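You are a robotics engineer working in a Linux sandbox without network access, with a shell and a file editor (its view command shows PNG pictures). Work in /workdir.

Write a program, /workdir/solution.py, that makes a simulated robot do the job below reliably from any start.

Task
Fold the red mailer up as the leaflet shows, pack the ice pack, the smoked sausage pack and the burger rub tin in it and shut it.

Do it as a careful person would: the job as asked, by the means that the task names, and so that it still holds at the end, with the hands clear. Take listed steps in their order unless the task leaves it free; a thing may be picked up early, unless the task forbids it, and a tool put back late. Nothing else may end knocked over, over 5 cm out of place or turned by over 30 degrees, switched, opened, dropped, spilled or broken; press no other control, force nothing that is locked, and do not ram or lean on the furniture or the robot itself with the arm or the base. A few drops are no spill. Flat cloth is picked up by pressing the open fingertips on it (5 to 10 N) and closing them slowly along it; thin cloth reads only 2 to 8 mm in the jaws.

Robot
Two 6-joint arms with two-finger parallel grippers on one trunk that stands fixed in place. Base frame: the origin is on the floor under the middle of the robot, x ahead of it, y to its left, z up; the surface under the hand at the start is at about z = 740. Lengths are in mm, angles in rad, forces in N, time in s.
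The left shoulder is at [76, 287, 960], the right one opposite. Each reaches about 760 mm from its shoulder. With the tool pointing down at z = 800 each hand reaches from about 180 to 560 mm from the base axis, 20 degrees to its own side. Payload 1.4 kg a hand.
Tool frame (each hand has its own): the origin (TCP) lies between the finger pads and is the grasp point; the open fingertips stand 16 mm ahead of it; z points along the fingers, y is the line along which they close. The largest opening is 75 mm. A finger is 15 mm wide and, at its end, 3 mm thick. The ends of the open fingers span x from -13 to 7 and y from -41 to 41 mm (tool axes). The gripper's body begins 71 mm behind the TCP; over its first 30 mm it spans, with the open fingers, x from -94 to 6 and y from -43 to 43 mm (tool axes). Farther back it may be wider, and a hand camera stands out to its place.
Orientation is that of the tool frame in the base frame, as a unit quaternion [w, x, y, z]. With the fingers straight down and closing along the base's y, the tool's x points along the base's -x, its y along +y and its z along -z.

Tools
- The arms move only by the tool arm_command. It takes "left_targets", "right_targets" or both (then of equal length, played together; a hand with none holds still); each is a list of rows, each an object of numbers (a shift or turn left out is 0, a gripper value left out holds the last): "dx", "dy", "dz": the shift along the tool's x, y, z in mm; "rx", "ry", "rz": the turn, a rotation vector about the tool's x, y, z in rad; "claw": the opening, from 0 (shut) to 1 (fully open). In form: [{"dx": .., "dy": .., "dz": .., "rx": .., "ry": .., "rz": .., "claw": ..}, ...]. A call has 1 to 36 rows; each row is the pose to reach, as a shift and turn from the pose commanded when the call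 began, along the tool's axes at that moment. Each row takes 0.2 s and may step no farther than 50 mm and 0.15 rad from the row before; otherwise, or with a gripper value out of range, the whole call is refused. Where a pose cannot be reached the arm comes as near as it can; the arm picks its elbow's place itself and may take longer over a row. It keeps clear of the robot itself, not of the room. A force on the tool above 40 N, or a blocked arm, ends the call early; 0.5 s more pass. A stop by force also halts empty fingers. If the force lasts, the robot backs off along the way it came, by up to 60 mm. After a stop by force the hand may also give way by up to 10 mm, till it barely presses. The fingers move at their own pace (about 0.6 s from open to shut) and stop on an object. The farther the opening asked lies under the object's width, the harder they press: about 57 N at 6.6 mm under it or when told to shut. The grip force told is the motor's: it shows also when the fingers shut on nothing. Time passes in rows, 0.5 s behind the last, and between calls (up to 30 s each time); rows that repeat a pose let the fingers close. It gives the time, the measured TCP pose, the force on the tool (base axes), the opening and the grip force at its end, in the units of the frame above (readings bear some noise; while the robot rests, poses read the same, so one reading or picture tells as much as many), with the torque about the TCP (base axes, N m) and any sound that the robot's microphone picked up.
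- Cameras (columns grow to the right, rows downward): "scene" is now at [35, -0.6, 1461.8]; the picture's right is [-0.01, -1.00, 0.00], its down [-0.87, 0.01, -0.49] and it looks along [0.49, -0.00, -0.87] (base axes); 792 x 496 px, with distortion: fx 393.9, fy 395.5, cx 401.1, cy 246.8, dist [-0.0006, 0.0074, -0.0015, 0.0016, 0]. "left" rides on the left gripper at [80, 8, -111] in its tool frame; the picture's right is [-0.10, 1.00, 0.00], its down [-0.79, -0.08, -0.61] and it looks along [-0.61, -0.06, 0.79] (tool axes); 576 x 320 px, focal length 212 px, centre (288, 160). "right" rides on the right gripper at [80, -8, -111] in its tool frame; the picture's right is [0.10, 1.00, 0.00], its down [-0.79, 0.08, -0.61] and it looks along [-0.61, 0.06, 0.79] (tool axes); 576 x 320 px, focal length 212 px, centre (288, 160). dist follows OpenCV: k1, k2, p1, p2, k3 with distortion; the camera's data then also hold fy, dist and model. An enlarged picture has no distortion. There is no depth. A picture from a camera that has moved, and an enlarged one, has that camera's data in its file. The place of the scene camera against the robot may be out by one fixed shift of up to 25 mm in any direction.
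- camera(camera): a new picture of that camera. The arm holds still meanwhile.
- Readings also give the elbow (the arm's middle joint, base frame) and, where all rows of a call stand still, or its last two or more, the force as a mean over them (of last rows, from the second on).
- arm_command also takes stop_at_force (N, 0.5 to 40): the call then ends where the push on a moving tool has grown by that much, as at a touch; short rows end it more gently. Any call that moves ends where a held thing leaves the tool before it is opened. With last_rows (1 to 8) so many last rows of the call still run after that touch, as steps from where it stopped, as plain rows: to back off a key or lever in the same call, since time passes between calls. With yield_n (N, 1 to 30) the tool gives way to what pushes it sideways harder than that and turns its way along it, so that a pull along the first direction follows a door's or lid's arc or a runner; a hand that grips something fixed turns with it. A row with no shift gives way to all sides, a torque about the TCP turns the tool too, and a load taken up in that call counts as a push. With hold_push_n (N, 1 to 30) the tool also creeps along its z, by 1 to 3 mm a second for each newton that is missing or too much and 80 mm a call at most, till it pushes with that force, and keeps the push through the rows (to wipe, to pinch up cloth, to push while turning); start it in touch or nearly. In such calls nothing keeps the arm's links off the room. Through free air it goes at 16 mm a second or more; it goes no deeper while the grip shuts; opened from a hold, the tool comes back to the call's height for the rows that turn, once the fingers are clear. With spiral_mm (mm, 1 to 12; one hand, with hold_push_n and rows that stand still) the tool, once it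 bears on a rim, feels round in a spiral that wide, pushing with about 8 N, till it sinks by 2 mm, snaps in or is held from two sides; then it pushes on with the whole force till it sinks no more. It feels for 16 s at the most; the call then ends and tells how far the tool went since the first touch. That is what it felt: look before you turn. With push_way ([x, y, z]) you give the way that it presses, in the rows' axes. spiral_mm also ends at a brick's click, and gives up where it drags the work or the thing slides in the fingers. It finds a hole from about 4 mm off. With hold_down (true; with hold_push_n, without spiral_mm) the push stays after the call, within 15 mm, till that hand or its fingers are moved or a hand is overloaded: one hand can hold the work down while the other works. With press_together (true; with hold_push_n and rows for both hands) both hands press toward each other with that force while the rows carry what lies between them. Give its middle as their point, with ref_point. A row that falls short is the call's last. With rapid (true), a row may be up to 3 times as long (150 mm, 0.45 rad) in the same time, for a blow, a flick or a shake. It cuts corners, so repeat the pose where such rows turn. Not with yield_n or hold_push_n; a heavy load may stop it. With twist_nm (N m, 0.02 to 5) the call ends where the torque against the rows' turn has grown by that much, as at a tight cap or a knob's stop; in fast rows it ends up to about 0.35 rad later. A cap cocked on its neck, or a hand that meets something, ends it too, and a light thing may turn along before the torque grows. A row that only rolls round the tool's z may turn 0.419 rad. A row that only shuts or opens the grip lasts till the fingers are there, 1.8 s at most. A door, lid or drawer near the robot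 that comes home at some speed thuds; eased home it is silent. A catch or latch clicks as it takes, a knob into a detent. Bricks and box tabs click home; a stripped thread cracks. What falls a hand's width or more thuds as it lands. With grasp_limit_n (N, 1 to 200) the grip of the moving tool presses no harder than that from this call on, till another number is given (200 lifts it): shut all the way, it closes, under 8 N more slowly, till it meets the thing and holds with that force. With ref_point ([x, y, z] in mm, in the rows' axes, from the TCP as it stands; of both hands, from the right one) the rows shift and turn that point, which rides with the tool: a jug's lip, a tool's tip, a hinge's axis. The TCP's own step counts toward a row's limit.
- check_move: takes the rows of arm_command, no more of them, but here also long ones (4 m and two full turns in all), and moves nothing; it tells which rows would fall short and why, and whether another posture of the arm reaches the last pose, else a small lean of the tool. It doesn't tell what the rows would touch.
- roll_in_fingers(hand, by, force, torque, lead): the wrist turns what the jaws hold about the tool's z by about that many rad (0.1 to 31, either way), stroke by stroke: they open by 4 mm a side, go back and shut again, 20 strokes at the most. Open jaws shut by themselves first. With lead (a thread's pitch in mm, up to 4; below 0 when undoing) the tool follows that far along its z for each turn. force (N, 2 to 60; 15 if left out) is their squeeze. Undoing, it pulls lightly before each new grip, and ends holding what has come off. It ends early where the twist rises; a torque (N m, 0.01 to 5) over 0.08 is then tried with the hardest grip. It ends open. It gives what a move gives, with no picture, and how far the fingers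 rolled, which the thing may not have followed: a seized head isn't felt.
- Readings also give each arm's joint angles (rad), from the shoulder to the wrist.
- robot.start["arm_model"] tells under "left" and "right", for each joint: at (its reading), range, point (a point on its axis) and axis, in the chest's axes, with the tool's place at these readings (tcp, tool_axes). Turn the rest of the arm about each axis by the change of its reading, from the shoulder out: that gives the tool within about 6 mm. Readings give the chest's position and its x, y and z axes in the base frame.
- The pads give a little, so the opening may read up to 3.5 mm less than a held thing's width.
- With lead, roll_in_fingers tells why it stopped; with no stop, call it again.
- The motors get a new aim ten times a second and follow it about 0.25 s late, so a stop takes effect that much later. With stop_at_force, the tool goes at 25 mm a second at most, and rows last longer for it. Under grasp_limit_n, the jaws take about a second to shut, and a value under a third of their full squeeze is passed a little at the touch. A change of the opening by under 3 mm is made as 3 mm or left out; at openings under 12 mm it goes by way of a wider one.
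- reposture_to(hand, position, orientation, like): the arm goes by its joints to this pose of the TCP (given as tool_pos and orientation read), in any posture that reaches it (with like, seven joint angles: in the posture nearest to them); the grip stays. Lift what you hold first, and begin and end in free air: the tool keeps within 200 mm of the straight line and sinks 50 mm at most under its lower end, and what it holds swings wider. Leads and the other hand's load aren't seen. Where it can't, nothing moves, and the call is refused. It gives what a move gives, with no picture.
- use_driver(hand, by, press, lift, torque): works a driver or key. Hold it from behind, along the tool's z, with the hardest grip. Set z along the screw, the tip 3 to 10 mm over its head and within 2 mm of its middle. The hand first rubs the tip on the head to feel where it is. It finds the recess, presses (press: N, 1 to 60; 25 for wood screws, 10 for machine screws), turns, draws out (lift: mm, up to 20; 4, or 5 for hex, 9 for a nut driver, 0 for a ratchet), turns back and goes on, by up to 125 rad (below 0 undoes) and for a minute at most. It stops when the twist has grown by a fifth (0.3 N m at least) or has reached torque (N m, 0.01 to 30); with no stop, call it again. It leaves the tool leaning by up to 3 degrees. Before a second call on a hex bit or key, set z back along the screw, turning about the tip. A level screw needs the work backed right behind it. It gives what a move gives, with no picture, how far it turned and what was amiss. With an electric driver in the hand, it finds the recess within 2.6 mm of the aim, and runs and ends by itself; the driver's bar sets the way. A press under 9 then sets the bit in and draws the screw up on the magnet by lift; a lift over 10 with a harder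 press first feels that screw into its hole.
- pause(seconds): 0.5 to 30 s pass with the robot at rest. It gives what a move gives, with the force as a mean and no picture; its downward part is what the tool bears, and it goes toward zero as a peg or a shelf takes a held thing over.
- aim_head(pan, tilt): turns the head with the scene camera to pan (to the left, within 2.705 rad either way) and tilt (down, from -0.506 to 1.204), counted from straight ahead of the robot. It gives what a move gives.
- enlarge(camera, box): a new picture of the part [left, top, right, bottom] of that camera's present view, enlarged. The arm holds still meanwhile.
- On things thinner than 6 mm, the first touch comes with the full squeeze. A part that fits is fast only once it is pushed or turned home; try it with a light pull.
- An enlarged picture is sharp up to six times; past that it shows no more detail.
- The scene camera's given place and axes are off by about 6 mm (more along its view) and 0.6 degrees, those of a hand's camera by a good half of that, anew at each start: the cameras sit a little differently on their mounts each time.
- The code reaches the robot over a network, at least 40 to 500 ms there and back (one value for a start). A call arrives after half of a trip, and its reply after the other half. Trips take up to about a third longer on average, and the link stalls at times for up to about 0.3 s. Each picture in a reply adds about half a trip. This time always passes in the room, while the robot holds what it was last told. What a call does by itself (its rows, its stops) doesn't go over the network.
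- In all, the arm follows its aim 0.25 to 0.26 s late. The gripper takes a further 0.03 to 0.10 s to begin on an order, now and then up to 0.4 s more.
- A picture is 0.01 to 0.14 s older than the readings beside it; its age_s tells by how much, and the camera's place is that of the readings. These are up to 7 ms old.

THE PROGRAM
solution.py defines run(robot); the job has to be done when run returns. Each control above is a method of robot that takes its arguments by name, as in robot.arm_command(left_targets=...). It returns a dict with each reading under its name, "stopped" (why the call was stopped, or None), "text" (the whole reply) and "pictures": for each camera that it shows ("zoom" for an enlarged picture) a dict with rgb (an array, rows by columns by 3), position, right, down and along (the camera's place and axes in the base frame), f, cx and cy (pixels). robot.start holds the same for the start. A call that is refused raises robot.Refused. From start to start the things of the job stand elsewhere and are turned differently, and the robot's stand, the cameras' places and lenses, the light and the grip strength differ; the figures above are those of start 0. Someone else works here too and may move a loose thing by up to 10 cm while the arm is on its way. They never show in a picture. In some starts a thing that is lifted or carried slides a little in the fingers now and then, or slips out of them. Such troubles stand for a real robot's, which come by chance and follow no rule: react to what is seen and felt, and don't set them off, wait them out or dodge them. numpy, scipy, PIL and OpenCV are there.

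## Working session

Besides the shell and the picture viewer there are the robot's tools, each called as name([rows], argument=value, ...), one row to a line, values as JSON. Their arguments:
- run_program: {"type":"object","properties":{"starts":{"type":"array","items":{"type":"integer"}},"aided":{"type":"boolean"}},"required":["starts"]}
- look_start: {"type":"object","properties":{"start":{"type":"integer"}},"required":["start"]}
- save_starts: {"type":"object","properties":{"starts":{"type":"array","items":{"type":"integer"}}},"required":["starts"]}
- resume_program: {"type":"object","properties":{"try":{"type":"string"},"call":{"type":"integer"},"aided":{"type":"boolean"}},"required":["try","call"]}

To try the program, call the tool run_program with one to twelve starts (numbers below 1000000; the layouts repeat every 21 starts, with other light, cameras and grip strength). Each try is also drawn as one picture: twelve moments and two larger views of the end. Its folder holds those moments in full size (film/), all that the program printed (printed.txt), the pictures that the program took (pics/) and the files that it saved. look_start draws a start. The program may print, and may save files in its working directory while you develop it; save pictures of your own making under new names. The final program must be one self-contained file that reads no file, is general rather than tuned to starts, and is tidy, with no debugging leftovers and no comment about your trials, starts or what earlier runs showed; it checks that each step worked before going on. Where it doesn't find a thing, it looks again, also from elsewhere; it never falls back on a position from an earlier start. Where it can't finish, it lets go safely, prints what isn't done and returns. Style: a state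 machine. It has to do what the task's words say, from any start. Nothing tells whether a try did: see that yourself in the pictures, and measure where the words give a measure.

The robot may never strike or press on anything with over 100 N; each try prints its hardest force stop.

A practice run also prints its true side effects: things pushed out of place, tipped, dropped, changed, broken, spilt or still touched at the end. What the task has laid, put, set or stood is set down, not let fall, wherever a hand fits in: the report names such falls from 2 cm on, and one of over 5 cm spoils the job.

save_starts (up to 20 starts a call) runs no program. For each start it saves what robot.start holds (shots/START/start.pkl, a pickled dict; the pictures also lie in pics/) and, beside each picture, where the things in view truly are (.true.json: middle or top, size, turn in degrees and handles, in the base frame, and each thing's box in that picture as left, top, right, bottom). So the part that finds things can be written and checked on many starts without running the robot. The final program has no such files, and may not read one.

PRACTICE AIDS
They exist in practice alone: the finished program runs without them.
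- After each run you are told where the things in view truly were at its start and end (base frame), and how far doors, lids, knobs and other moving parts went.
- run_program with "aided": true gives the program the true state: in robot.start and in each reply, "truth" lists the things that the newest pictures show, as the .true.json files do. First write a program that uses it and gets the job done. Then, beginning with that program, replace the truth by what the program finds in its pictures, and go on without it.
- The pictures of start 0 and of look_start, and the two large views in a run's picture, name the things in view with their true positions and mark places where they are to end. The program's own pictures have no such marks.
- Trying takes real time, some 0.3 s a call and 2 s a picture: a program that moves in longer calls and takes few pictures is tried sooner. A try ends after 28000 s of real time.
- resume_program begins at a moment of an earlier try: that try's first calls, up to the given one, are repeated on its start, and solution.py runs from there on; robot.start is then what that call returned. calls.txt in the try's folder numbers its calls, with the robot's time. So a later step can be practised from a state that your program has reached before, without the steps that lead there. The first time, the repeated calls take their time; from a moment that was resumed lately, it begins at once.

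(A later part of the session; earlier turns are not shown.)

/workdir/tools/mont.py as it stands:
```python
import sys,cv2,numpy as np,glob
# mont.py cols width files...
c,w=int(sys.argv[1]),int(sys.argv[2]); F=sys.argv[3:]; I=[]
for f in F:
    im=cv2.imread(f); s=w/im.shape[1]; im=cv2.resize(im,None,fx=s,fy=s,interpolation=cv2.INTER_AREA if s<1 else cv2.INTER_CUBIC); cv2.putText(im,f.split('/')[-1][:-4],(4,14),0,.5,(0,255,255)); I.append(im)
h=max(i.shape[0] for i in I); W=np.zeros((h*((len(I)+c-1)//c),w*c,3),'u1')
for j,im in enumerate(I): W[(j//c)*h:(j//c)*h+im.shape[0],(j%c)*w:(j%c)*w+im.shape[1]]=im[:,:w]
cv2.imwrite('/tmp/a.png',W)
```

```bash
cd /workdir; cat src/a_math.py src/b_arm.py src/d_body.py
```

```text
from copy import copy

import cv2
import numpy as np
from scipy.ndimage import gaussian_filter, map_coordinates
from scipy.spatial.transform import Rotation

TABLE = 740.0                 # height of the work top
HANDS = ("left", "right")
SIDE = {"left": 1, "right": -1}
DOWN = np.diag([-1.0, 1.0, -1.0])


# ---------------------------------------------------------------- rotations

def vec(*a):
    return np.array(a, float)


def unit(v):
    v = np.asarray(v, float)
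    return v / np.linalg.norm(v)


def expm(w):
    return cv2.Rodrigues(np.asarray(w, float))[0]


def logm(R):
    return Rotation.from_matrix(R).as_rotvec()


def rx(deg):
    return expm([np.radians(deg), 0, 0])


def ry(deg):
    return expm([0, np.radians(deg), 0])


def rz(deg):
    return expm([0, 0, np.radians(deg)])


def sind(deg):
    return np.sin(np.radians(deg))


def cosd(deg):
    return np.cos(np.radians(deg))


def wrap(deg, period=360.0):
    return (deg + period / 2) % period - period / 2


def quat_matrix(q):
    return Rotation.from_quat([q[1], q[2], q[3], q[0]]).as_matrix()


class Pose:
    """A rigid frame: place p and axes R."""

    def __init__(self, p, R):
        self.p, self.R = np.asarray(p, float), np.asarray(R, float)

    def __mul__(self, other):
        return Pose(self.p + self.R @ other.p, self.R @ other.R)

    def __call__(self, points):
        return np.asarray(points, float) @ self.R.T + self.p

    def inv(self):
        return Pose(-self.R.T @ self.p, self.R.T)

    def shifted(self, *d):
        return Pose(self.p + np.ravel(d), self.R)

    def moved(self, x):
        """Shifted by x[:3] and turned by x[3:] about its own origin, in the outer axes."""
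        return Pose(self.p + x[:3], expm(x[3:]) @ self.R)

    def minus(self, other):
        return np.r_[self.p - other.p, logm(self.R @ other.R.T)]

    def yaw(self):
        return np.degrees(np.arctan2(self.R[1, 0], self.R[0, 0]))


# ---------------------------------------------------------------- arm model

JOINTS = [0, 1, 3, 4, 5, 6]
MID_POSTURE = vec(0.5, 0.9, 1.3, 0.7, 1.57, 0.0)


class OutOfReach(Exception):
    pass


class Arm:
    """Kinematics of one arm, and a model of how far it lies from its readings."""

    # spread of the error terms: joint offsets, joint gains, sag, camera mount, base shift
    SPREAD = np.r_[np.radians([2, 4, 4, 4, 3, 3]), np.radians([2, 1.5, 1.5, 1, 1, 1]),
                   np.radians([0.3, 0.4, 0.6, 0.6]), [3, 3, 3], np.radians([0.4] * 3), [18, 18, 3]]
    PLAY = np.radians([0.15, 0.12, 0.15, 0.25, 0.3, 0.3])
    STIFFNESS = vec(80, 80, 80, 10, 10, 10) * 1000      # N mm for each rad

    def __init__(self, name, start):
        model, chest = start["arm_model"][name], np.array(start["chest position"])
        self.name = name
        self.q0 = np.array(model["at"])[JOINTS]
        self.limits = np.array(model["range"])[JOINTS]
        self.points = np.array(model["point"])[JOINTS] + chest
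        self.axes = np.array([unit(a) for a in np.array(model["axis"])[JOINTS]])
        self.tool0 = Pose(np.array(model["tcp"]) + chest,
                          Rotation.from_matrix(np.array(model["tool_axes"]).T).as_matrix())
        self.base = self.points[0]
        self.terms = np.zeros(len(self.SPREAD))
        self.sightings = []
        self.tip_sightings = []

    def chain(self, q):
        R, t, axes, points = np.eye(3), np.zeros(3), [], []
        for axis, point, turn in zip(self.axes, self.points, q - self.q0):
            axes.append(R @ axis)
            points.append(R @ point + t)
            r = expm(axis * turn)
            t, R = t + R @ (point - r @ point), R @ r
        return Pose(t, R) * self.tool0, np.array(axes), np.array(points)

    def fk(self, q):
        return self.chain(q)[0]

    def jacobian(self, q, at=None):
        tool, axes, points = self.chain(q)
        at = tool.p if at is None else at
        return tool, np.vstack([np.cross(axes, at - points).T, axes.T])

    def ik(self, goal, q=MID_POSTURE, limited=True):
        """Joint angles for a pose, and how far (mm) they miss it."""
        q, weight = np.array(q, float), vec(1, 1, 1, 200, 200, 200)
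        for _ in range(60):
            tool, J = self.jacobian(q)
            miss = np.r_[goal.p - tool.p, cv2.Rodrigues(goal.R @ tool.R.T)[0].ravel()] * weight
            if np.linalg.norm(miss) < 0.05:
                break
            J = J * weight[:, None]
            step = np.linalg.solve(J.T @ J + 25 * np.eye(6), J.T @ miss)
            q += step * min(1.0, 0.4 / np.abs(step).max())
            if limited:
                q = np.clip(q, self.limits[:, 0], self.limits[:, 1])
        return q, np.linalg.norm(miss)

    def features(self, q):
        """The joints' errors are features(q) @ terms[:16]."""
        tool, axes, points = self.chain(q)
        masses = [(1.0, (points[1] + points[2]) / 2, 2), (1.0, (points[2] + points[3]) / 2, 3),
                  (0.4, points[4], 4), (0.4, points[5], 5), (0.6, tool([-35, 0, -85]), 6)]
        load = [sum(0.0098 * m * (axes[j][1] * (c - points[j])[0] - axes[j][0] * (c - points[j])[1])
                    for m, c, last in masses if j < last) for j in range(6)]
        return np.hstack([np.eye(6), np.diag(q - MID_POSTURE), np.diag(load)[:, 1:5]])

    def true_pose(self, q, read):
        """Where the tool really is, given the joint angles and the pose that it reads."""
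        real = self.fk(q + self.features(q) @ self.terms[:16])
        return (real * self.fk(q).inv() * read).shifted(self.terms[22:25])

    def aim(self, goal, q, wrench):
        """The pose to command, with its joint angles, so that the tool gets to goal and pushes with wrench."""
        real, miss = self.ik(goal.shifted(-self.terms[22:25]), q, limited=False)
        if miss > 3:
            raise OutOfReach("the %s arm is too short" % self.name)
        q = real.copy()
        for _ in range(2):
            q = real - self.features(q) @ self.terms[:16]
        q += wrench @ self.jacobian(real)[1] / self.STIFFNESS
        return self.fk(q), q

    def true_mount(self, mount):
        return mount.moved(self.terms[16:22])

    def calibrate(self):
        """Fit the error terms to the camera poses and the fingertips that were seen."""
        for round_ in range(5):
            A, b = np.diag(self.SPREAD ** -2.0), -self.terms / self.SPREAD ** 2
            for q, read, mount, seen, spread in self.sightings:
                tool, F = self.true_pose(q, read), self.features(q)
                camera = tool * self.true_mount(mount)
                J = self.jacobian(q + F @ self.terms[:16], camera.p - self.terms[22:25])[1]
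                H = np.hstack([J @ F, np.kron(np.eye(2), tool.R), np.eye(6)[:, :3]])
                W = np.linalg.inv(spread + (J * self.PLAY ** 2) @ J.T)
                miss = seen.minus(camera)
                if round_ > 1:
                    W = W / (1 + miss @ W @ miss / 15)
                A, b = A + H.T @ W @ H, b + H.T @ W @ miss
            for lens, mount, tips, pixels in self.tip_sightings:
                def project(x):
                    return lens.at(mount.moved(x)).project(tips).ravel()
                H = np.zeros((pixels.size, len(b)))
                H[:, 16:22] = slopes(project, self.terms[16:22], [0.1] * 3 + [1e-3] * 3)
                A, b = A + H.T @ H / 0.5, b + H.T @ (pixels.ravel() - project(self.terms[16:22])) / 0.5
            self.terms = self.terms + np.linalg.solve(A, b)


def slopes(f, x, steps):
    base = f(x)
    return np.stack([(f(x + h * e) - base) / h for h, e in zip(steps, np.eye(len(x)))], 1)


# ---------------------------------------------------------------- moving and looking

class Goal:
    """A pose of the tool, its opening in mm, and the force with which its point `at` pushes there."""

    def __init__(self, pose, width=None, force=(0, 0, 0), at=(0, 0, 0)):
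        self.pose, self.width = pose, width
        self.wrench = np.r_[force, np.cross(pose.R @ at, force)].astype(float)


class Body:
    """The robot, moved by the tools' true poses."""

    def __init__(self, robot):
        self.robot = robot
        self.reading = robot.start
        self.arm = {h: Arm(h, robot.start) for h in HANDS}
        self.command = {h: self.read(h) for h in HANDS}
        self.posture = {h: self.joints(h) for h in HANDS}
        self.goal = {h: Goal(self.pose(h), self.width(h)) for h in HANDS}
        self.head_turn, self.head_shift = np.eye(3), np.zeros(3)

    def read(self, hand):
        return Pose(self.reading[hand + "_tool_pos"], quat_matrix(self.reading[hand + "_orientation"]))

    def joints(self, hand):
        return np.array(self.reading[hand + "_joint angles"])[JOINTS]

    def pose(self, hand):
        return self.arm[hand].true_pose(self.joints(hand), self.read(hand))

    def width(self, hand):
        return self.reading[hand + "_grip_width"]

    def recalibrate(self, hand):
        arm = self.arm[hand]
        arm.calibrate()
        self.goal[hand].pose = arm.true_pose(self.posture[hand], self.command[hand])

    def move(self, step=30.0, rest=0, **paths):
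        """Lead the hands through their goals (or poses), together, by at most step mm a row."""
        options = {k: paths.pop(k) for k in list(paths) if k not in HANDS}
        paths = {h: p if isinstance(p, list) else [p] for h, p in paths.items()}
        rows, now, q = {h: [] for h in paths}, dict(self.goal), dict(self.posture)
        for leg in range(max(map(len, paths.values()))):
            ends = {h: p[min(leg, len(p) - 1)] for h, p in paths.items()}
            ends = {h: copy(e) if isinstance(e, Goal) else Goal(e) for h, e in ends.items()}
            ways = {h: ends[h].pose.minus(now[h].pose) for h in paths}
            count = max(max(np.linalg.norm(w[:3]) / step, np.linalg.norm(w[3:]) / min(0.12, step / 100),
                            np.linalg.norm(ends[h].wrench[:3] - now[h].wrench[:3]) / 2.5) for h, w in ways.items())
            count = max(1, int(np.ceil(count)))
            for h, end in ends.items():
                if end.width is None:
                    end.width = now[h].width
                for t in np.arange(1, count + 1) / count:
                    between = Goal(now[h].pose.moved(ways[h] * t), now[h].width + (end.width - now[h].width) * t)
                    between.wrench = now[h].wrench + (end.wrench - now[h].wrench) * t
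                    aim, q[h] = self.arm[h].aim(between.pose, q[h], between.wrench)
                    rows[h].append((aim, q[h], between))
                now[h] = end
        rows = {h: r + r[-1:] * rest for h, r in rows.items()}
        total = len(next(iter(rows.values())))
        return all(self.send({h: r[first:first + 36] for h, r in rows.items()}, options) for first in range(0, total, 36))

    def send(self, rows, options):
        targets = {}
        for h, poses in rows.items():
            targets[h + "_targets"] = []
            for pose, _, goal in poses:
                local = self.command[h].inv() * pose
                row = dict(zip(("dx", "dy", "dz", "rx", "ry", "rz"), map(float, np.r_[local.p, logm(local.R)])))
                targets[h + "_targets"].append(dict(row, claw=float(np.clip(goal.width / 75, 0, 1))))
        verdict = self.robot.check_move(**targets)["text"]
        if "short" in verdict:
            raise OutOfReach(verdict)
        self.reading = self.robot.arm_command(**targets, **options)
        short = self.reading["stopped"] or "out of reach" in self.reading["text"]
        for h, poses in rows.items():
            self.command[h], self.posture[h], self.goal[h] = poses[-1]
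            if short:
                self.command[h], self.posture[h] = self.read(h), self.joints(h)
                self.goal[h] = Goal(self.pose(h), self.goal[h].width)
        return not short

    def settle(self, **goals):
        """Take out what the joints' friction leaves between the free hands and their goals."""
        for _ in range(3):
            misses = {h: g.minus(self.pose(h)) for h, g in goals.items()}
            misses = {h: m for h, m in misses.items() if np.linalg.norm(m[:3]) > 1.5}
            if not misses:
                return
            self.move(**{h: self.goal[h].pose.shifted(np.clip(0.7 * m[:3], -6, 6)) for h, m in misses.items()})

    def scene(self, around=None):
        """A picture of the scene camera, enlarged on the given points if any."""
        if around is None:
            picture = self.robot.camera(camera="scene")["pictures"]["scene"]
        else:
            pixels = self.whole.project(np.asarray(around, float))
            size = np.array(self.whole.rgb.shape[1::-1])
            low, high = np.clip(pixels.min(0) - 8, 0, size - 40), np.clip(pixels.max(0) + 8, 40, size)
            picture = self.robot.enlarge(camera="scene", box=[int(v) for v in np.r_[low, high]])["pictures"]["zoom"]
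        view = View.of(picture)
        view.pose = Pose(view.pose.p + self.head_shift, view.pose.R @ self.head_turn)
        if around is None:
            self.whole = view
        return view

    def hand_view(self, hand):
        """A picture of a hand's camera, at the camera's true pose."""
        view = View.of(self.robot.camera(camera=hand)["pictures"][hand])
        mount = self.read(hand).inv() * view.pose
        view = view.at(self.pose(hand) * self.arm[hand].true_mount(mount))
        view.mount = mount
        return view
```

```bash
cd /workdir; cat src/c_view.py dev/harness.py dev/e3.py dev/x.py dev/s1.py dev/e7.py dev/q5.py | cut -c1-260; cat tools/*.sh; cat dev/dry.py dev/coll.py dev/off.py
```

```text
# ---------------------------------------------------------------- pictures

class View:
    """An undistorted picture with the pose of its camera."""

    def __init__(self, rgb, f, centre, pose):
        self.rgb, self.f, self.centre, self.pose = rgb, np.asarray(f, float), np.asarray(centre, float), pose

    @classmethod
    def of(cls, picture):
        rgb, f = picture["rgb"], (picture["f"], picture.get("fy", picture["f"]))
        centre = (picture["cx"], picture["cy"])
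        if picture.get("dist") is not None:
            K = np.array([[f[0], 0, centre[0] - 0.5], [0, f[1], centre[1] - 0.5], [0, 0, 1]])
            rgb = cv2.undistort(rgb, K, np.asarray(picture["dist"], float))
        axes = np.array([picture["right"], picture["down"], picture["along"]]).T
        return cls(rgb, f, centre, Pose(picture["position"], Rotation.from_matrix(axes).as_matrix()))

    def at(self, pose):
        return View(self.rgb, self.f, self.centre, pose)

    def depth(self, points):
        return (points - self.pose.p) @ self.pose.R[:, 2]

    def project(self, points):
        local = (points - self.pose.p) @ self.pose.R
        return local[..., :2] / np.maximum(local[..., 2:], 1.0) * self.f + self.centre - 0.5

    def on_plane(self, pixels, z):
        flat = (np.asarray(pixels, float) + 0.5 - self.centre) / self.f
        rays = np.concatenate([flat, np.ones_like(flat[..., :1])], -1) @ self.pose.R.T
        return self.pose.p + rays * (z - self.pose.p[2]) / rays[..., 2:]

    def top_view(self, xs, ys, z):
        """The picture as it lies on a level plane: rows along x, columns along y."""
        X, Y = np.meshgrid(xs, ys, indexing="ij")
        points = np.stack([X, Y, np.full(X.shape, z)], -1)
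        pixels = self.project(points).astype("f4")
        pixels[self.depth(points) < 10] = -10
        return cv2.remap(self.rgb, pixels[..., 0], pixels[..., 1], cv2.INTER_LINEAR)


def redness(rgb):
    rgb = rgb.astype("f4")
    return (rgb[..., 0] - rgb[..., 1]) / (rgb[..., 0] + rgb[..., 1] + 20)


def sample(image, pixels):
    return map_coordinates(image, [pixels[..., 1], pixels[..., 0]], order=1, cval=np.nan)


# ---------------------------------------------------------------- the flat blank
# Mailer frame: origin in the middle of the floor, on the table; x to the lid, y to the left.

CARD = 2.8
HALF_OUTLINE = [
    (325.7, 0), (325.7, 70), (324, 78.4), (319.3, 85.6), (312.1, 90.4), (303.7, 92.1), (264.5, 92.1),
    (264.5, 97.5), (256.6, 97.5), (236.8, 155.8), (192, 155.8), (174, 145.5), (159.5, 134.3), (146, 120),
    (139.5, 107.5), (137.8, 97.5), (134.9, 97.5), (134.9, 105), (132.7, 105), (130, 142), (116.7, 167.2),
    (74.5, 167.2), (70, 163), (70, 107), (67.9, 107), (67.9, 176.9), (63.5, 176.9), (60.4, 248.8),
    (-60.4, 248.8), (-63.5, 176.9), (-67.9, 176.9), (-67.9, 107), (-70, 107), (-70, 163), (-74.5, 167.2),
    (-116.7, 167.2), (-130, 142), (-132.7, 105), (-134.1, 105), (-134.1, 11), (-127, 8), (-123.5, 0)]
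OUTLINE = np.array(HALF_OUTLINE + [(x, -y) for x, y in HALF_OUTLINE[-2:0:-1]], float)


def outline_samples():
    """Points along the blank's free edges, and the way out of the card at each."""
    points, normals = [], []
    for a, b in zip(OUTLINE, np.roll(OUTLINE, -1, 0)):
        length = np.linalg.norm(b - a)
        if length < 7:
            continue
        along = (b - a) / length
        for t in np.linspace(2.5, length - 2.5, int(length / 5)):
            x, y = a + along * t
            in_slit = (64 < abs(x) < 72 and 100 < abs(y) < 168) or (130 < x < 141 and abs(y) < 115)
            on_tab = abs(y) > 248 and 20 < abs(x) < 51
            if not (in_slit or on_tab):
                points.append((x, y, CARD))
                normals.append((along[1], -along[0], 0))
    return np.array(points), np.array(normals)


EDGE_POINTS, EDGE_NORMALS = outline_samples()


def fit_blank(view, blank, reaches=(24, 16, 10, 5, 3, 3)):
    """Move the camera until the flat blank's outline lies on the picture's.

    Gives the camera's pose, its covariance and the number of edge points that agree."""
    points, normals = blank(EDGE_POINTS), EDGE_NORMALS @ blank.R.T
    smooth = gaussian_filter(view.rgb.astype("f4"), (0.6, 0.6, 0))
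    red, light = smooth[..., 0] - smooth[..., 1], smooth.max(2)
    level = max(np.percentile(red, 97), 20.0)
    pose, rows = view.pose, np.arange(len(points))
    for reach in reaches:
        now = view.at(pose)
        pixels = now.project(points)
        along = now.project(points + 0.5 * np.cross([0, 0, 1], normals)) - pixels
        across = along[:, ::-1] * [1, -1] / (np.linalg.norm(along, axis=1)[:, None] + 1e-9)
        across *= np.sign(((now.project(points + 0.5 * normals) - pixels) * across).sum(1))[:, None]
        steps = np.arange(-reach - 3, reach + 3.01, 0.5)
        line = pixels[:, None] + across[:, None] * steps[None, :, None]
        r, bright = sample(red, line), sample(light, line)
        drop = np.nan_to_num(r[:, :-2] - r[:, 2:])
        k = 5 + drop[:, 5:-6].argmax(1)
        good = ((now.depth(points) > 20) & (drop[rows, k] > 0.1 * level) & (r[rows, k - 4] > 0.4 * level)
                & (r[rows, k + 7] < 0.2 * level) & (bright[rows, k + 7] > 0.42 * bright[rows, k - 4]))
        if good.sum() < 20:
            return view.pose, None, 0
        a, b, c = drop[rows, k - 1], drop[rows, k], drop[rows, k + 1]
        peak = np.clip(0.25 * (a - c) / np.minimum(a - 2 * b + c, -1e-6), -0.5, 0.5)
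        found = (pixels + across * (steps[k + 1] + peak)[:, None])[good]
        for _ in range(3):
            def misses(x):
                return ((view.at(pose.moved(x)).project(points[good]) - found) * across[good]).sum(1)
            miss, J = misses(np.zeros(6)), slopes(misses, np.zeros(6), [0.1] * 3 + [1e-3] * 3)
            weight = 1 / (1 + (miss / max(0.5, reach / 4)) ** 2)
            A = J.T @ (J * weight[:, None]) + np.diag([1e-2] * 3 + [1e2] * 3)
            pose = pose.moved(-np.linalg.solve(A, J.T @ (weight * miss)))
    return pose, np.linalg.inv(A), int((np.abs(miss) < 0.7).sum())


def search_blank(view):
    """The flat blank's rough pose, found anywhere on the table, and how well it matches (0 to 1)."""
    cell = 5.0
    xs, ys = np.arange(-150, 1000, cell), np.arange(-750, 750, cell)
    top = view.top_view(xs, ys, TABLE + CARD)
    red = redness(top)
    known = top.max(2) > 0.3 * np.median(top.max(2)[red > 0.25]) if (red > 0.25).any() else red > 1
    score = np.where(red > 0.25, 1.0, np.where(known & (red < 0), -1.0, 0.0)).astype("f4")
    best = (-np.inf, None)
    for yaw in range(-180, 180, 3):
        corners = (OUTLINE @ rz(yaw)[:2, :2].T / cell + 72)[:, ::-1]
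        mask = cv2.fillPoly(np.zeros((145, 145), "u1"), [np.round(corners * 8).astype("i4")], 1, shift=3)
        rim = cv2.dilate(mask, np.ones((7, 7), "u1")) - mask
        match = cv2.matchTemplate(score, mask.astype("f4") - rim, cv2.TM_CCORR) / (mask.sum() + rim.sum())
        i, j = np.unravel_index(match.argmax(), match.shape)
        if match[i, j] > best[0]:
            best = (match[i, j], Pose([xs[i + 72], ys[j + 72], TABLE], rz(yaw)))
    return best[1], best[0]


FINGERTIPS = np.array([[6, -39.7, 16], [6, 39.7, 16]])


def find_fingertips(views, mount):
    """Pixels of the two open fingertips, from pictures of one hand's camera with the blank behind them."""
    light = np.mean([v.rgb.max(2) for v in views], 0)
    pixels = []
    for u, v in np.round(views[0].at(mount).project(FINGERTIPS)).astype(int):
        patch = light[v - 16:v + 22, u - 18:u + 19]
        dark, back = np.percentile(patch, 4), np.median(patch[:6])
        finger = np.clip((back - patch) / max(back - dark, 1.0), 0, 1)
        finger[finger < 0.35] = 0
        width = finger.sum(1)
        narrow = np.flatnonzero(width < 1.5)
        if back - dark < 25 or not len(narrow) or narrow[-1] > len(width) - 8:
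            return None
        row = narrow[-1] + 1
        top = row - (width[row] - 1.5) / (width[row] - width[row - 1])
        column = (finger[row:row + 3] * np.arange(37)).sum() / finger[row:row + 3].sum()
        pixels.append((u - 18 + column, v - 16 + top))
    return np.array(pixels)

import json, pickle, time, traceback
np.set_printoptions(precision=1, suppress=True, linewidth=220)
LOG = open('log.txt', 'w')
def say(*a):
    print(*a, file=LOG, flush=True)
class Spy:
    """wraps the robot: remembers the newest truth"""
    def __init__(s, robot):
        s._r = robot; s.start = robot.start; s.Refused = robot.Refused; s.T = {}; s.n = 0; s.clock = 0; s.note(robot.start)
    def note(s, r):
        s.new = {t['name'].replace('red mailer ', ''): t for t in r.get('truth') or []}; s.T.update(s.new); s.clock = r.get('clock', s.clock)
    def __getattr__(s, name):
        f = getattr(s._r, name)
        def g(**k):
            s.n += 1; r = f(**k); s.note(r)
            if r.get('stopped'): say('  STOP', s.n, r['stopped'])
            extra = [l for l in r['text'].split('\n') if 'sound' in l or 'heard' in l or 'of reach' in l]
            if extra: say('  TEXT', s.n, extra)
            return r
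        return g
    def angles(s):
        ab = lambda n: ''.join(w[0] for w in n.split()[:-1]).upper() + n.split()[-1]
        m = s.new.get('red mailer')
        return ' '.join('%s=%d' % (ab(n), t['now']) for n, t in sorted(s.new.items()) if 'now' in t and abs(t['now']) >= 1) + (' box %s %d tilt %s' % (m['centre'], m['yaw'] + 90, m.get('tilt')) if m else '')
def save(name, view):
    cv2.imwrite(name + '.jpg', view.rgb[..., ::-1], [cv2.IMWRITE_JPEG_QUALITY, 92])
def park(h): return Pose([230,SIDE[h]*470,1000],rz(-SIDE[h]*20)@DOWN)
def tool(p,R,at=(0,0,16)): return Pose(np.asarray(p,float)-R@np.asarray(at,float),R)
def survey(b,n=8,seed=0):
    b.move(45,left=park('left'),right=park('right'))
    b.robot.aim_head(pan=0.,tilt=1.08)
    v=b.scene(); box,sc=search_blank(v)
    v=b.scene(box(EDGE_POINTS)); cam,cov,cnt=fit_blank(v,box); say('blank',box.p,box.yaw(),sc,cnt,cam.p-v.pose.p)
    turn=logm(cam.R@v.pose.R.T)[2]; fix=Pose(v.pose.p*[1,1,0],rz(-np.degrees(turn)))*Pose(-cam.p*[1,1,0],np.eye(3))
    box,cam=fix*box,fix*cam
    b.head_shift=cam.p-v.pose.p; b.head_turn=v.pose.R.T@cam.R; b.whole.pose=cam
    rng=np.random.default_rng(seed)
    for h in HANDS:
        s=SIDE[h]; arm=b.arm[h]; views=[]
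        for k in range(n):
            while 1:
                p=box([rng.uniform(-90,120),s*rng.uniform(-40,190),rng.uniform(60,130)])
                R=ry(rng.uniform(-35,20))@rx(rng.uniform(-35,35))@rz(-s*rng.uniform(-30,130))@DOWN
                q,e=arm.ik(Pose(p,R))
                if e<1 and (q>arm.limits[:,0]+.2).all() and (q<arm.limits[:,1]-.2).all() and q[2]>.5 and arm.chain(q)[2][:,1].max()<420+(s<0)*500: break
            b.move(45,rest=1,**{h:Pose(p,R)}); v=b.hand_view(h); cam,cov,cnt=fit_blank(v,box)
            say(h,cnt,cam.minus(v.pose)*[1,1,1,57,57,57])
            views.append(v)
            if cnt>50:
                arm.sightings.append((b.joints(h),b.read(h),v.mount,cam,cov)); b.recalibrate(h)
        tips=find_fingertips(views,v.mount); say('tips',tips-v.at(v.mount).project(FINGERTIPS),'model',v.at(arm.true_mount(v.mount)).project(FINGERTIPS)-v.at(v.mount).project(FINGERTIPS))
        arm.tip_sightings.append((View(None,v.f,v.centre,None),v.mount,FINGERTIPS,tips)); b.recalibrate(h)
        say(h,np.degrees(arm.terms[:16]),arm.terms[16:19],np.degrees(arm.terms[19:22]),arm.terms[22:])
        b.move(45,**{h:[Pose(b.goal[h].pose.p*[1,1,0]+[0,0,930],b.goal[h].pose.R),park(h)]})
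    return box

import base64, zlib
def plain(o):
    if isinstance(o,dict): return {k:plain(v) for k,v in o.items() if k not in('robot','r','pictures','truth')}
    if isinstance(o,(list,tuple)): return type(o)(plain(v) for v in o)
    if isinstance(o,View): return {'__c':'View',**plain(dict(o.__dict__,rgb=np.zeros_like(o.rgb) if o.rgb is not None else None))}
    if type(o).__name__ in globals() and hasattr(o,'__dict__'): return {'__c':type(o).__name__,**plain(o.__dict__)}
    return o
def unplain(o):
    if isinstance(o,dict):
        d={k:unplain(v) for k,v in o.items() if k!='__c'}
        if '__c' not in o: return d
        c=globals()[o['__c']]; r=c.__new__(c); r.__dict__.update(d); return r
    if isinstance(o,(list,tuple)): return type(o)(unplain(v) for v in o)
    return o
class X:
    def __init__(s,robot):
        s.r=Spy(robot); s.b=Body(s.r); s.box=quick(s.b); s.box0=s.box; s.true0=s.truebox(); s.stage=0
    def truebox(s):
        m=s.r.new['red mailer']; return Pose([*m['centre'][:2],740],rz(m['yaw']+90))
    def look(s,tag='look'):
        v=s.b.scene(s.box([[-150,-260,0],[-150,260,0],[200,260,0],[200,-260,0],[70,0,270]])); save('%03d_%s'%(s.r.n,tag),v)
        pickle.dump((plain(v.pose),v.f,v.centre,plain(s.box),s.r.new),open('%03d_%s.pkl'%(s.r.n,tag),'wb'))
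        if 'red mailer' in s.r.new: s.box=s.box0*s.true0.inv()*s.truebox()
        say(s.r.n,tag,'|',s.r.angles())
    def T(s,p,R,at=(0,0,16),w=None,F=(0,0,0),fat=None): return Goal(s.box*tool(p,R,at),w,s.box.R@np.array(F,float),at if fat is None else fat)
    def tip(s,h,at): return s.box.inv()(s.b.pose(h)(at))
    def rep(s,tag,h='left',at=(0,0,16),pic='same'):
        b=s.b; box=s.box
        if pic=='scene': save('%03d_%s'%(s.r.n,tag),b.scene(box([[-150,-260,0],[-150,260,0],[200,260,0],[200,-260,0],[70,0,270]])))
        elif pic: save('%03d_%s'%(s.r.n,tag),b.hand_view(h if pic=='same' else pic))
        say(s.r.n,tag,'tip',s.tip(h,at),'goal',box.inv()(b.goal[h].pose(at)),'F',box.R.T@b.reading[h+'_wrist_force'],'w %.0f/%.0f'%(b.width(h),b.reading[h+'_grasp_force']),'|',s.r.angles() if pic else '')
def run(robot):
    try:
        if RESUME:
            d=pickle.loads(zlib.decompress(base64.b64decode(RESUME))); x=unplain(d['x']); x.r=x.b.robot=Spy(robot); x.r.n=d['n']; x.r.T=d['T']
        else: x=X(robot)
        while x.stage<len(STAGES):
            STAGES[x.stage](x); x.stage+=1
            pickle.dump({'x':plain(x),'n':x.r.n,'T':x.r.T},open('ck%d.pk'%x.stage,'wb')); say('== checkpoint',x.stage,'call',x.r.n,'t',x.r.clock)
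    except Exception: say([l.strip() for l in traceback.format_exc().split('\n') if 'line' in l][1:3],traceback.format_exc().split('\n')[-2][:400])

def pinch_lift(x,h,hinge,out,L,R0,top,press=11,grip=6,tag='pl'):
    """hinge: point on the hinge; out: unit vector to the flap's edge; R0: tool axes with y along +-out"""
    b,T=x.b,x.T; hinge,out=vec(*hinge),vec(*out); axis=np.cross(out,[0,0,1]); sy=-np.sign(R0[:,1]@out)
    xc=6 if (R0@[1,0,0])[2]<-.05 else -6 if (R0@[1,0,0])[2]>.05 else 0
    Rot=lambda a: expm(axis*np.radians(a))@R0
    w=75; at=vec(xc,sy*w/2,16); mid=vec(xc,sy*6,16); p=hinge+out*(L+3.5-w)
    b.move(40,**{h:[T(p+[0,0,70],Rot(-2),at,w),T(p+[0,0,12],Rot(-2),at)]})
    b.settle(**{h:b.goal[h].pose})
    b.move(6,rest=1,**{h:[T(p+[0,0,2.3],Rot(-2),at),T(p+[0,0,2.3],Rot(-2),at,F=(0,0,-press),fat=mid)]}); x.rep(tag+'down',h,at,None)
    b.move(6,rest=3,grasp_limit_n=grip,**{h:T(p+[0,0,2.3],Rot(-2),at,55,F=(0,0,-press),fat=mid)}); x.rep(tag+'pinch',h,at,None)
    w=b.width(h); at=vec(xc,sy*w/2,16); p=x.tip(h,at)
    b.move(10,**{h:[T(p,Rot(0),at,F=(0,0,-press)),T(p,Rot(top),at,F=(0,0,-press))]}); x.rep(tag+'top',h,at)
    b.move(10,rest=1,grasp_limit_n=200,**{h:T(p,Rot(top),at,75,F=(0,0,-2))})
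    b.move(20,**{h:[T(p+[0,0,15]+out*6,Rot(top*.7),vec(xc,sy*37.5,16)),T(p+[0,0,90],Rot(top*.3),vec(xc,sy*37.5,16))]}); x.rep(tag+'rel',h,at)
def home(x,*hs):
    x.b.move(45,**{h:[x.b.goal[h].pose.shifted(0,SIDE[h]*40,50),park(h)] for h in hs})
def s_lift(x):
    pinch_lift(x,'left',(-66.5,70,0),(-1,0,0),67.6,rz(-90)@DOWN,38)
    pinch_lift(x,'left',(0,183,0),(0,1,0),65.7,DOWN,38)
    home(x,'left'); x.look()
    pinch_lift(x,'right',(0,-183,0),(0,-1,0),65.7,DOWN,38)
    x.look()
def s_lift2(x):
    pinch_lift(x,'right',(66.5,-113,0),(1,0,0),65.6,rx(8)@rz(90)@DOWN,48,press=13,grip=8)
    home(x,'right'); x.look()
def hold(x,h,p,R,w,F=15):
    at=(6,0,16)
    x.b.move(40,**{h:[x.T(vec(*p)+[0,0,110],R,at,w),x.T(vec(*p)+[0,0,12],R,at)]})
    x.b.move(8,rest=1,**{h:[x.T(vec(*p)+[0,0,2],R,at),x.T(vec(*p)+[0,0,2],R,at,F=(0,0,-F))]}); x.rep('hold',h,at,None)
def unhold(x,h,up=(0,0,100)):
    g=x.b.goal[h].pose; x.b.move(10,**{h:[g,g.shifted(0,0,8)]}); x.b.move(30,**{h:g.shifted(x.box.R@up)})
def s_back(x):
    b,T=x.b,x.T
    hold(x,'left',(-35,35,0),rz(-25)@ry(-32)@DOWN,75)
    at=(6,0,16); Ra=lambda a: rz(-30*np.clip((85-a)/50,0,1))@rx(58)@DOWN; s=105
    P=lambda a,v=-88,f=0: T([66.5+s*cosd(a)+3*sind(a),v,s*sind(a)-5*cosd(a)],Ra(a),at,0,(-f*sind(a),0,f*cosd(a)))
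    b.move(40,right=[T([165,-190,100],Ra(0),at,0),P(13,-185)]); x.rep('pre','right',at)
    b.move(12,right=[P(14,-150),P(28,-88,.7)]); x.rep('under','right',at)
    b.move(15,right=[P(a,f=.8) for a in (40,55,70)]); x.rep('a70','right',at)
    b.move(15,right=[P(a,f=.7) for a in (85,100,110)]); x.rep('a110','right',at,'scene')
    b.move(15,right=[P(90),P(75,-100),P(70,-200)]); x.rep('rel','right',at,'scene')
    unhold(x,'left',(-40,30,90)); home(x,'left','right'); x.look()
def s_front(x):
    b,T=x.b,x.T
    hold(x,'right',(0,-65,0),rx(30)@rz(90)@DOWN,50)
    at=(6,-37.5,16); R=ry(-12)@rx(-30)@rz(-90)@DOWN; v=60
    E=lambda a,f=0,g=0: T([-66.5-(68+g)*cosd(a)-1.4*sind(a)+3,v,max(2.5,68*sind(a)-15)],R,at,75,(f*cosd(a)+(f>0)*sind(a),0,-f*sind(a)+(f>0)*cosd(a)))
    A=lambda a,f=0: T([-66.5-52*cosd(a)-1.4*sind(a),v,52*sind(a)+1.3],R,at,75,(f*sind(a),0,f*cosd(a)))
    b.move(40,left=[T([-145,v,110],R,at,75),E(13,g=12)]); x.rep('pre','left',at)
    b.move(8,left=[E(15,2),E(30,2),E(45,1.5),E(60,.5)]); x.rep('a60','left',at)
    b.move(8,left=[A(a,1.2) for a in (78,90,102,113)]); x.rep('a113','left',at)
    b.move(15,left=[A(90),A(72),T([-85,v,110],R,at)]); x.rep('rel','left',at)
    unhold(x,'right',(0,-50,90)); home(x,'left','right'); x.look()
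STAGES=[s_lift,s_lift2,s_back,s_front]

def main(x):
    b,T,rep=x.b,x.T,x.rep
    Rh=rx(25)@rz(90)@DOWN; ah=(6,0,16)
    b.move(40,right=[T([-60,-50,80],Rh,ah,75),T([-60,-50,12],Rh,ah)])
    b.move(10,rest=2,right=[T([-60,-50,2],Rh,ah),T([-60,-50,2],Rh,ah,F=(0,0,-15))]); rep('hold','right',ah,None)
    at=(0,37.5,16); u,v0,L=-95,105,62.2
    for tilt,f,d,step in ((8,2,1.5,12),(8,3.5,2.5,12),(3,2.5,2,12),(16,2.5,2,12),(8,2.5,2,30),(30,2.5,2,12),(50,3,2,12)):
        R=rx(-tilt)@DOWN
        P=lambda a,r,z=0,f=0,d=0: T([u,v0+r*cosd(a),r*sind(a)+z],R,at,75,(0,-f*cosd(a),-f*sind(a)-d))
        b.move(30,left=[P(0,L+5,z=40),P(0,L+3,z=8)])
        b.move(5,rest=1,left=[P(0,L+3,z=1),P(0,L+3,z=1,d=5)]); rep('touch',at=at,pic=None); z=x.tip('left',at)[2]
        b.move(5,rest=2,left=[P(0,L+3,z=z,d=d),P(0,L,z=z,d=d,f=f)]); rep('push',at=at,pic=None)
        b.move(step,left=[P(a,L,z=z,f=f) for a in ((10,20,30) if step<20 else (25,))]); rep('t%d_f%.1f_s%d'%(tilt,f,step),at=at)
        if x.r.T['left front ear']['now']>2:
            b.move(10,left=[P(30,L),P(20,L+25)]); rep('rel',at=at)
            b.move(20,left=[P(0,L+25,z=70),P(0,L-20,z=70),P(0,L-10,z=2,d=3),P(0,L-10,z=30)]); rep('flat',at=at)
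# left [-0.3, 0.1, -0.2, -2.0, 2.5, -3.9, -0.5, 0.5, -0.1, -0.1, -0.2, -0.1, -0.0, 0.0, 0.4, 0.0] [-3.8 -1.6  2.8] [-13.2 -27.4  -0.4]
# right [0.3, -0.4, -0.2, 0.2, -0.3, 1.1, -0.5, -0.3, -0.2, -0.1, -0.3, 0.0, 0.1, 0.1, 0.3, 0.0] [-0.5 -2.  -4.9] [ -0.1 -18.7   0.3]
TERMS= {'left': [-0.004944710325600663, 0.0013354244937907123, -0.0035924055048428467, -0.034152160706707416, 0.043776773903639814, -0.06891342452223286, -0.008410361228032412, 0.008565185769505013, -0.0018032147244104195, -0.002016507831631225, -0.00318530366

def quick(b):
    b.move(45,left=park('left'),right=park('right'))
    b.robot.aim_head(pan=0.,tilt=1.08)
    v=b.scene(); box,sc=search_blank(v)
    v=b.scene(box(EDGE_POINTS)); cam,cov,cnt=fit_blank(v,box)
    turn=logm(cam.R@v.pose.R.T)[2]; fix=Pose(v.pose.p*[1,1,0],rz(-np.degrees(turn)))*Pose(-cam.p*[1,1,0],np.eye(3))
    box,cam=fix*box,fix*cam
    b.head_shift=cam.p-v.pose.p; b.head_turn=v.pose.R.T@cam.R; b.whole.pose=cam
    for h in HANDS:
        b.arm[h].terms=np.array(TERMS[h]); b.goal[h].pose=b.arm[h].true_pose(b.posture[h],b.command[h])
    return box

#!/bin/bash
cd /workdir; d=$(ls -d runs/* | tail -1); cat $d/log.txt; python3 tools/mont.py ${1:-4} ${2:-440} $d/[0-9]*.jpg
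#!/bin/bash
# mk.sh [-r RUN STAGE] files...
cd /workdir; R="RESUME=None"
if [ "$1" = -r ]; then R=$(python3 -c "
import glob,base64,zlib,pickle,sys
f=glob.glob('runs/%03d_*/ck$3.pk'%$2)[0]; d=open(f,'rb').read(); print(f,'call',pickle.loads(d)['n'],file=sys.stderr); print('RESUME=',repr(base64.b64encode(zlib.compress(d))))"); shift 3; fi
(cat src/[a-d]_*.py dev/harness.py dev/e3.py dev/x.py "$@"; echo "$R") > solution.py; python3 -m py_compile solution.py
# offline dry run: python3 dev/dry.py "x y yaw" stagefiles... [-s first last]
import sys,pickle,glob,os
os.chdir('/tmp'); W='/workdir/'
for f in sorted(glob.glob(W+'src/[a-d]_*.py'))+[W+'dev/harness.py',W+'dev/e3.py',W+'dev/x.py',W+'dev/coll.py']: exec(open(f).read())
RAD=np.array([45,45,45,40,30,14,12,15,8,7,8,5,5.])
START=pickle.load(open(W+'shots/5/start.pkl','rb'))
def say(*a): pass
class Dummy:
    n=0;clock=0;T={};start=START
    def __getattr__(s,k): return lambda **a: None
class DryBody(Body):
    def __init__(s):
        Body.__init__(s,Dummy()); s.worst={}; s.rows=0; s.calls=0
    def pose(s,h): return s.goal[h].pose if hasattr(s,'goal') else Body.pose(s,h)
    def width(s,h): return s.goal[h].width if hasattr(s,'goal') else 75
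    def note(s,k,v,info):
        if v<s.worst.get(k,(1e9,))[0]: s.worst[k]=(v,info)
    def send(s,rows,o):
        n=len(next(iter(rows.values()))); s.rows+=n; s.calls+=1
        for i in range(n):
            for h,r in rows.items():
                l=r[i][0].minus(s.command[h]); s.note('step',min(50-np.linalg.norm(l[:3]),(0.15-np.linalg.norm(l[3:]))*333),h[0])
                s.command[h],s.posture[h],s.goal[h]=r[i]
            C={h:caps(s.arm[h],s.posture[h],s.goal[h].width/75) for h in HANDS}
            d=segdist(C['left'],C['right'])-RAD[:,None]-RAD; k=d.argmin(); s.note('arms',d.min(),NAMES[k//13]+'/'+NAMES[k%13])
            for h in rows:
                a,q=s.arm[h],s.posture[h]; lim=a.limits.copy(); lim[2,0]=np.radians(25)
                m=np.degrees(np.minimum(q-lim[:,0],lim[:,1]-q)); s.note('joint',m.min(),h[0]+str(m.argmin()+1))
                P=C[h][2:,0,None]+(C[h][2:,1]-C[h][2:,0])[:,None]*np.linspace(0,1,5)[:,None]
                d=np.hypot(np.maximum(P[...,0]-165,0),np.maximum(np.abs(P[...,2]-833)-36,0)).min(1)-RAD[2:]; s.note('body',d.min(),h[0]+NAMES[2+d.argmin()])
                G=caps(a,a.ik(s.goal[h].pose,q,False)[0],s.goal[h].width/75); d=G[:9,:,2].min(1)-RAD[:9]-740; s.note('table',d.min(),h[0]+NAMES[d.argmin()])
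                y=s.goal[h].width/2+24; d=s.goal[h].pose(np.array([[a_,b_*y,c_] for a_,c_ in((6,-60),(-95,-55),(-55,-35)) for b_ in(1,-1)]))[:,2].min()-740; s.note('table',d,h[0]+'knuckle')
        return True
class DryX(X):
    def __init__(s,box):
        s.r=Dummy(); s.b=DryBody(); s.box=box; s.b.move(45,left=park('left'),right=park('right')); s.b.worst={}; s.dry=True
    def look(s,tag='look'): s.rep(tag)
    def rep(s,tag,*a,**k):
        lim={'arms':10,'body':10,'joint':6,'table':15,'step':0}
        t=' '.join('%s=%d(%s)%s'%(k,v,i,'!!' if v<lim[k] else '') for k,(v,i) in s.b.worst.items() if v<lim[k]+(20 if k!='step' else 0))
        if t: print('  ',tag,t)
        s.b.worst={}
args=sys.argv[1:]; sl=slice(None)
if '-s' in args: i=args.index('-s'); sl=slice(int(args[i+1]),int(args[i+2])); args=args[:i]
for f in args[1:]: exec(open(W+f).read())
for pose in args[0].split(','):
    bx,by,ba=map(float,pose.split()); x=DryX(Pose([bx,by,740],rz(ba))); print('box',pose)
    for st in STAGES[sl]:
        try: st(x); x.rep('end '+st.__name__)
        except OutOfReach as e: print('  FAIL',st.__name__,e,[l.strip()[-30:] for l in traceback.format_exc().split('\n') if '<string>' in l][1:3]); break
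    print('   rows',x.b.rows,'calls',x.b.calls)
# capsule model of the robot (offline design aid)
def segdist(A,B):
    """A (n,2,3), B (m,2,3) -> (n,m)"""
    p=A[:,None,0]; d1=A[:,None,1]-p; q=B[None,:,0]; d2=B[None,:,1]-q; r=p-q
    a=(d1*d1).sum(-1)+1e-9; e=(d2*d2).sum(-1)+1e-9; f=(d2*r).sum(-1); c=(d1*r).sum(-1); b=(d1*d2).sum(-1)
    s=np.clip((b*f-c*e)/(a*e-b*b+1e-6),0,1); t=np.clip((b*s+f)/e,0,1); s=np.clip((b*t-c)/a,0,1)
    return np.linalg.norm(r+d1*s[...,None]-d2*t[...,None],axis=-1)
NAMES=['upper','fore','wrist','j5','motor','plateA','plateB','cam','stalk','fing+','fing-','back+','back-']
def caps(arm,q,w):
    T,ax,P=arm.chain(q); y=w*37.5
    j5=P[4]+ax[4]*((T([-45,0,-170])-P[4])@ax[4])
    C=[(P[1],P[2]),(P[2],P[3]),(P[3],P[4]),(j5,j5+ax[4]*55)]
    C+=[T(np.array(s,float)) for s in [((-45,0,-100),(-45,0,-170)),((-80,-30,-75),(-80,30,-75)),((-10,-30,-75),(-10,30,-75)),((83,0,-116),(83,0,-116)),((0,0,-117),(70,0,-117)),
       ((0,y+2,10),(-5,y+12,-55)),((0,-y-2,10),(-5,-y-12,-55)),((0,y+2,10),(-80,y+12,-55)),((0,-y-2,10),(-80,-y-12,-55))]]
    return np.array(C)
import sys,pickle,glob,json
exec(''.join(open(f).read() for f in sorted(glob.glob('/workdir/src/[a-c]_*.py'))))
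np.set_printoptions(precision=1, suppress=True, linewidth=220)
START=pickle.load(open('/workdir/shots/5/start.pkl','rb'))
ARM={h:Arm(h,START) for h in HANDS}
def tool(p,R,at=(0,0,16)): return Pose(np.asarray(p,float)-R@np.asarray(at,float),R)
```

View /workdir/start0/pics/000_scene.png

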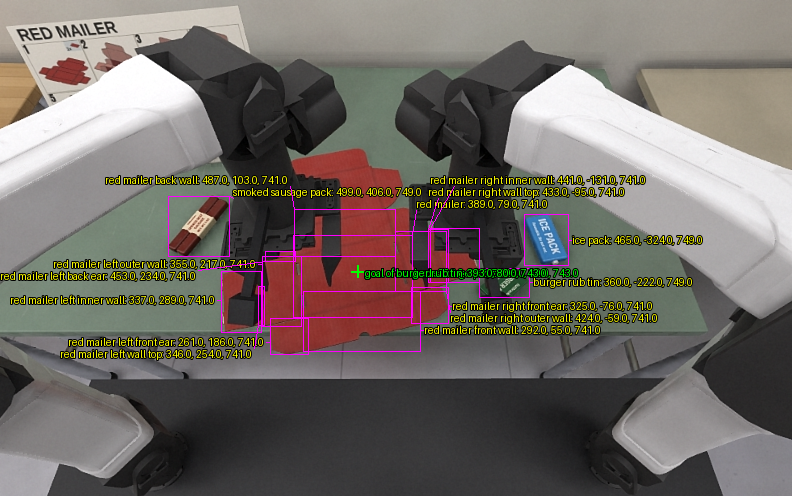

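```bash
cd /workdir; tools/last.sh 4 440; ls runs; ls pics | head
```

```text
11 pldown tip [-65.5  70.8   1.7] goal [-62.6  70.    2.3] F [0.  1.2 9.4] w 75/0 | 
13 plpinch tip [-64.5  70.7   1.7] goal [-62.6  70.    2.3] F [-0.6  1.2  9.6] w 67/6 | 
16 pltop tip [-63.3  69.4  -1.3] goal [-68.3  70.7   1.6] F [-4.4  4.  11.6] w 56/0 | Fwall=2 box [391.0, 21.0, 742.0] 10 tilt 0
21 plrel tip [-71.6  70.   91.5] goal [-72.   70.7  92.3] F [ 4.6 -3.9 -0.6] w 75/0 | Fwall=2 box [391.0, 21.0, 742.0] 10 tilt 0
25 pldown tip [  0.6 178.1   1.9] goal [  0.  177.2   2.3] F [ 0.2  0.2 11. ] w 74/0 | 
27 plpinch tip [  0.6 177.9   2. ] goal [  0.  177.2   2.3] F [-0.2 -0.8 10.4] w 69/5 | 
30 pltop tip [  0.3 177.7   1.4] goal [  0.6 180.7   1.9] F [-2.1  2.7 11.5] w 66/4 | Fwall=2 LIwall=30 LWtop=9 box [391.0, 21.0, 741.0] 10 tilt 0
35 plrel tip [  2.3 183.1  91.4] goal [  0.6 183.4  92.4] F [ 1.7 -0.7 -0.5] w 75/0 | Fwall=2 LIwall=10 box [391.0, 21.0, 742.0] 10 tilt 0
38 look | LIwall=10 box [391.0, 21.0, 742.0] 10 tilt 0
44 pldown tip [  -0.5 -178.7    0.9] goal [   0.  -177.2    2.3] F [-0.4 -0.6 10. ] w 75/0 | 
46 plpinch tip [  -0.1 -177.1    1.1] goal [   0.  -177.2    2.3] F [-1.7 -0.5  9.8] w 67/5 | 
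49 pltop tip [   1.  -178.3   -0.5] goal [  -0.1 -181.1    1. ] F [-4.  -1.6 10.4] w 55/0 | Fwall=2 box [391.0, 21.0, 742.0] 10 tilt 0
54 plrel tip [   0.6 -184.5   88.7] goal [  -0.1 -185.1   91.8] F [ 5.8  1.  -0.4] w 75/0 | Fwall=2 box [391.0, 22.0, 742.0] 10 tilt 0
55 look | Fwall=2 box [391.0, 22.0, 742.0] 10 tilt 0
== checkpoint 1 call 55 t 78.0
63 pldown tip [  60.3 -112.9    2.4] goal [  60.6 -113.     2.3] F [-2.4 -0.9 12.2] w 75/0 | 
65 plpinch tip [  65.8 -112.3    0.6] goal [  60.6 -113.     2.3] F [-2.1 -1.2 11.2] w 56/0 | 
68 pltop tip [  71.8 -112.2   -0.1] goal [  75.1 -112.3    0.5] F [-1.4 -0.3 16.3] w 56/0 | Fwall=2 box [390.0, 22.0, 742.0] 10 tilt 0
73 plrel tip [  83.4 -112.1   94.9] goal [  84.2 -112.3   92.8] F [-10.5  -2.8  -0.3] w 75/0 | Fwall=2 box [391.0, 22.0, 742.0] 10 tilt 0
76 look | LIwall=10 box [391.0, 22.0, 742.0] 10 tilt 0
== checkpoint 2 call 76 t 106.0
['File "solution.py", line 639, in s_back', 'File "solution.py", line 634, in hold'] <run_path>.OutOfReach: left hand would fall short: row 8, 9 (row 8: the arm would meet the robot's body; short by 3.0 mm and 0.017 rad; no clear posture reaches the last pose from here; it does with the tool turned by [-0.244, 0.052, -0.07] rad about the base axes)
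002_start0
003_start0
004_start7
005_start7
006_start7
007_start7
008_start7
009_start0
009_start12
009_start5
010_start12
011_start5
012_start5
013_start5
014_start5
015_start5
016_start5
017_start5
018_start5
019_start5
020_start5
021_start5
022_start5
023_start5
```

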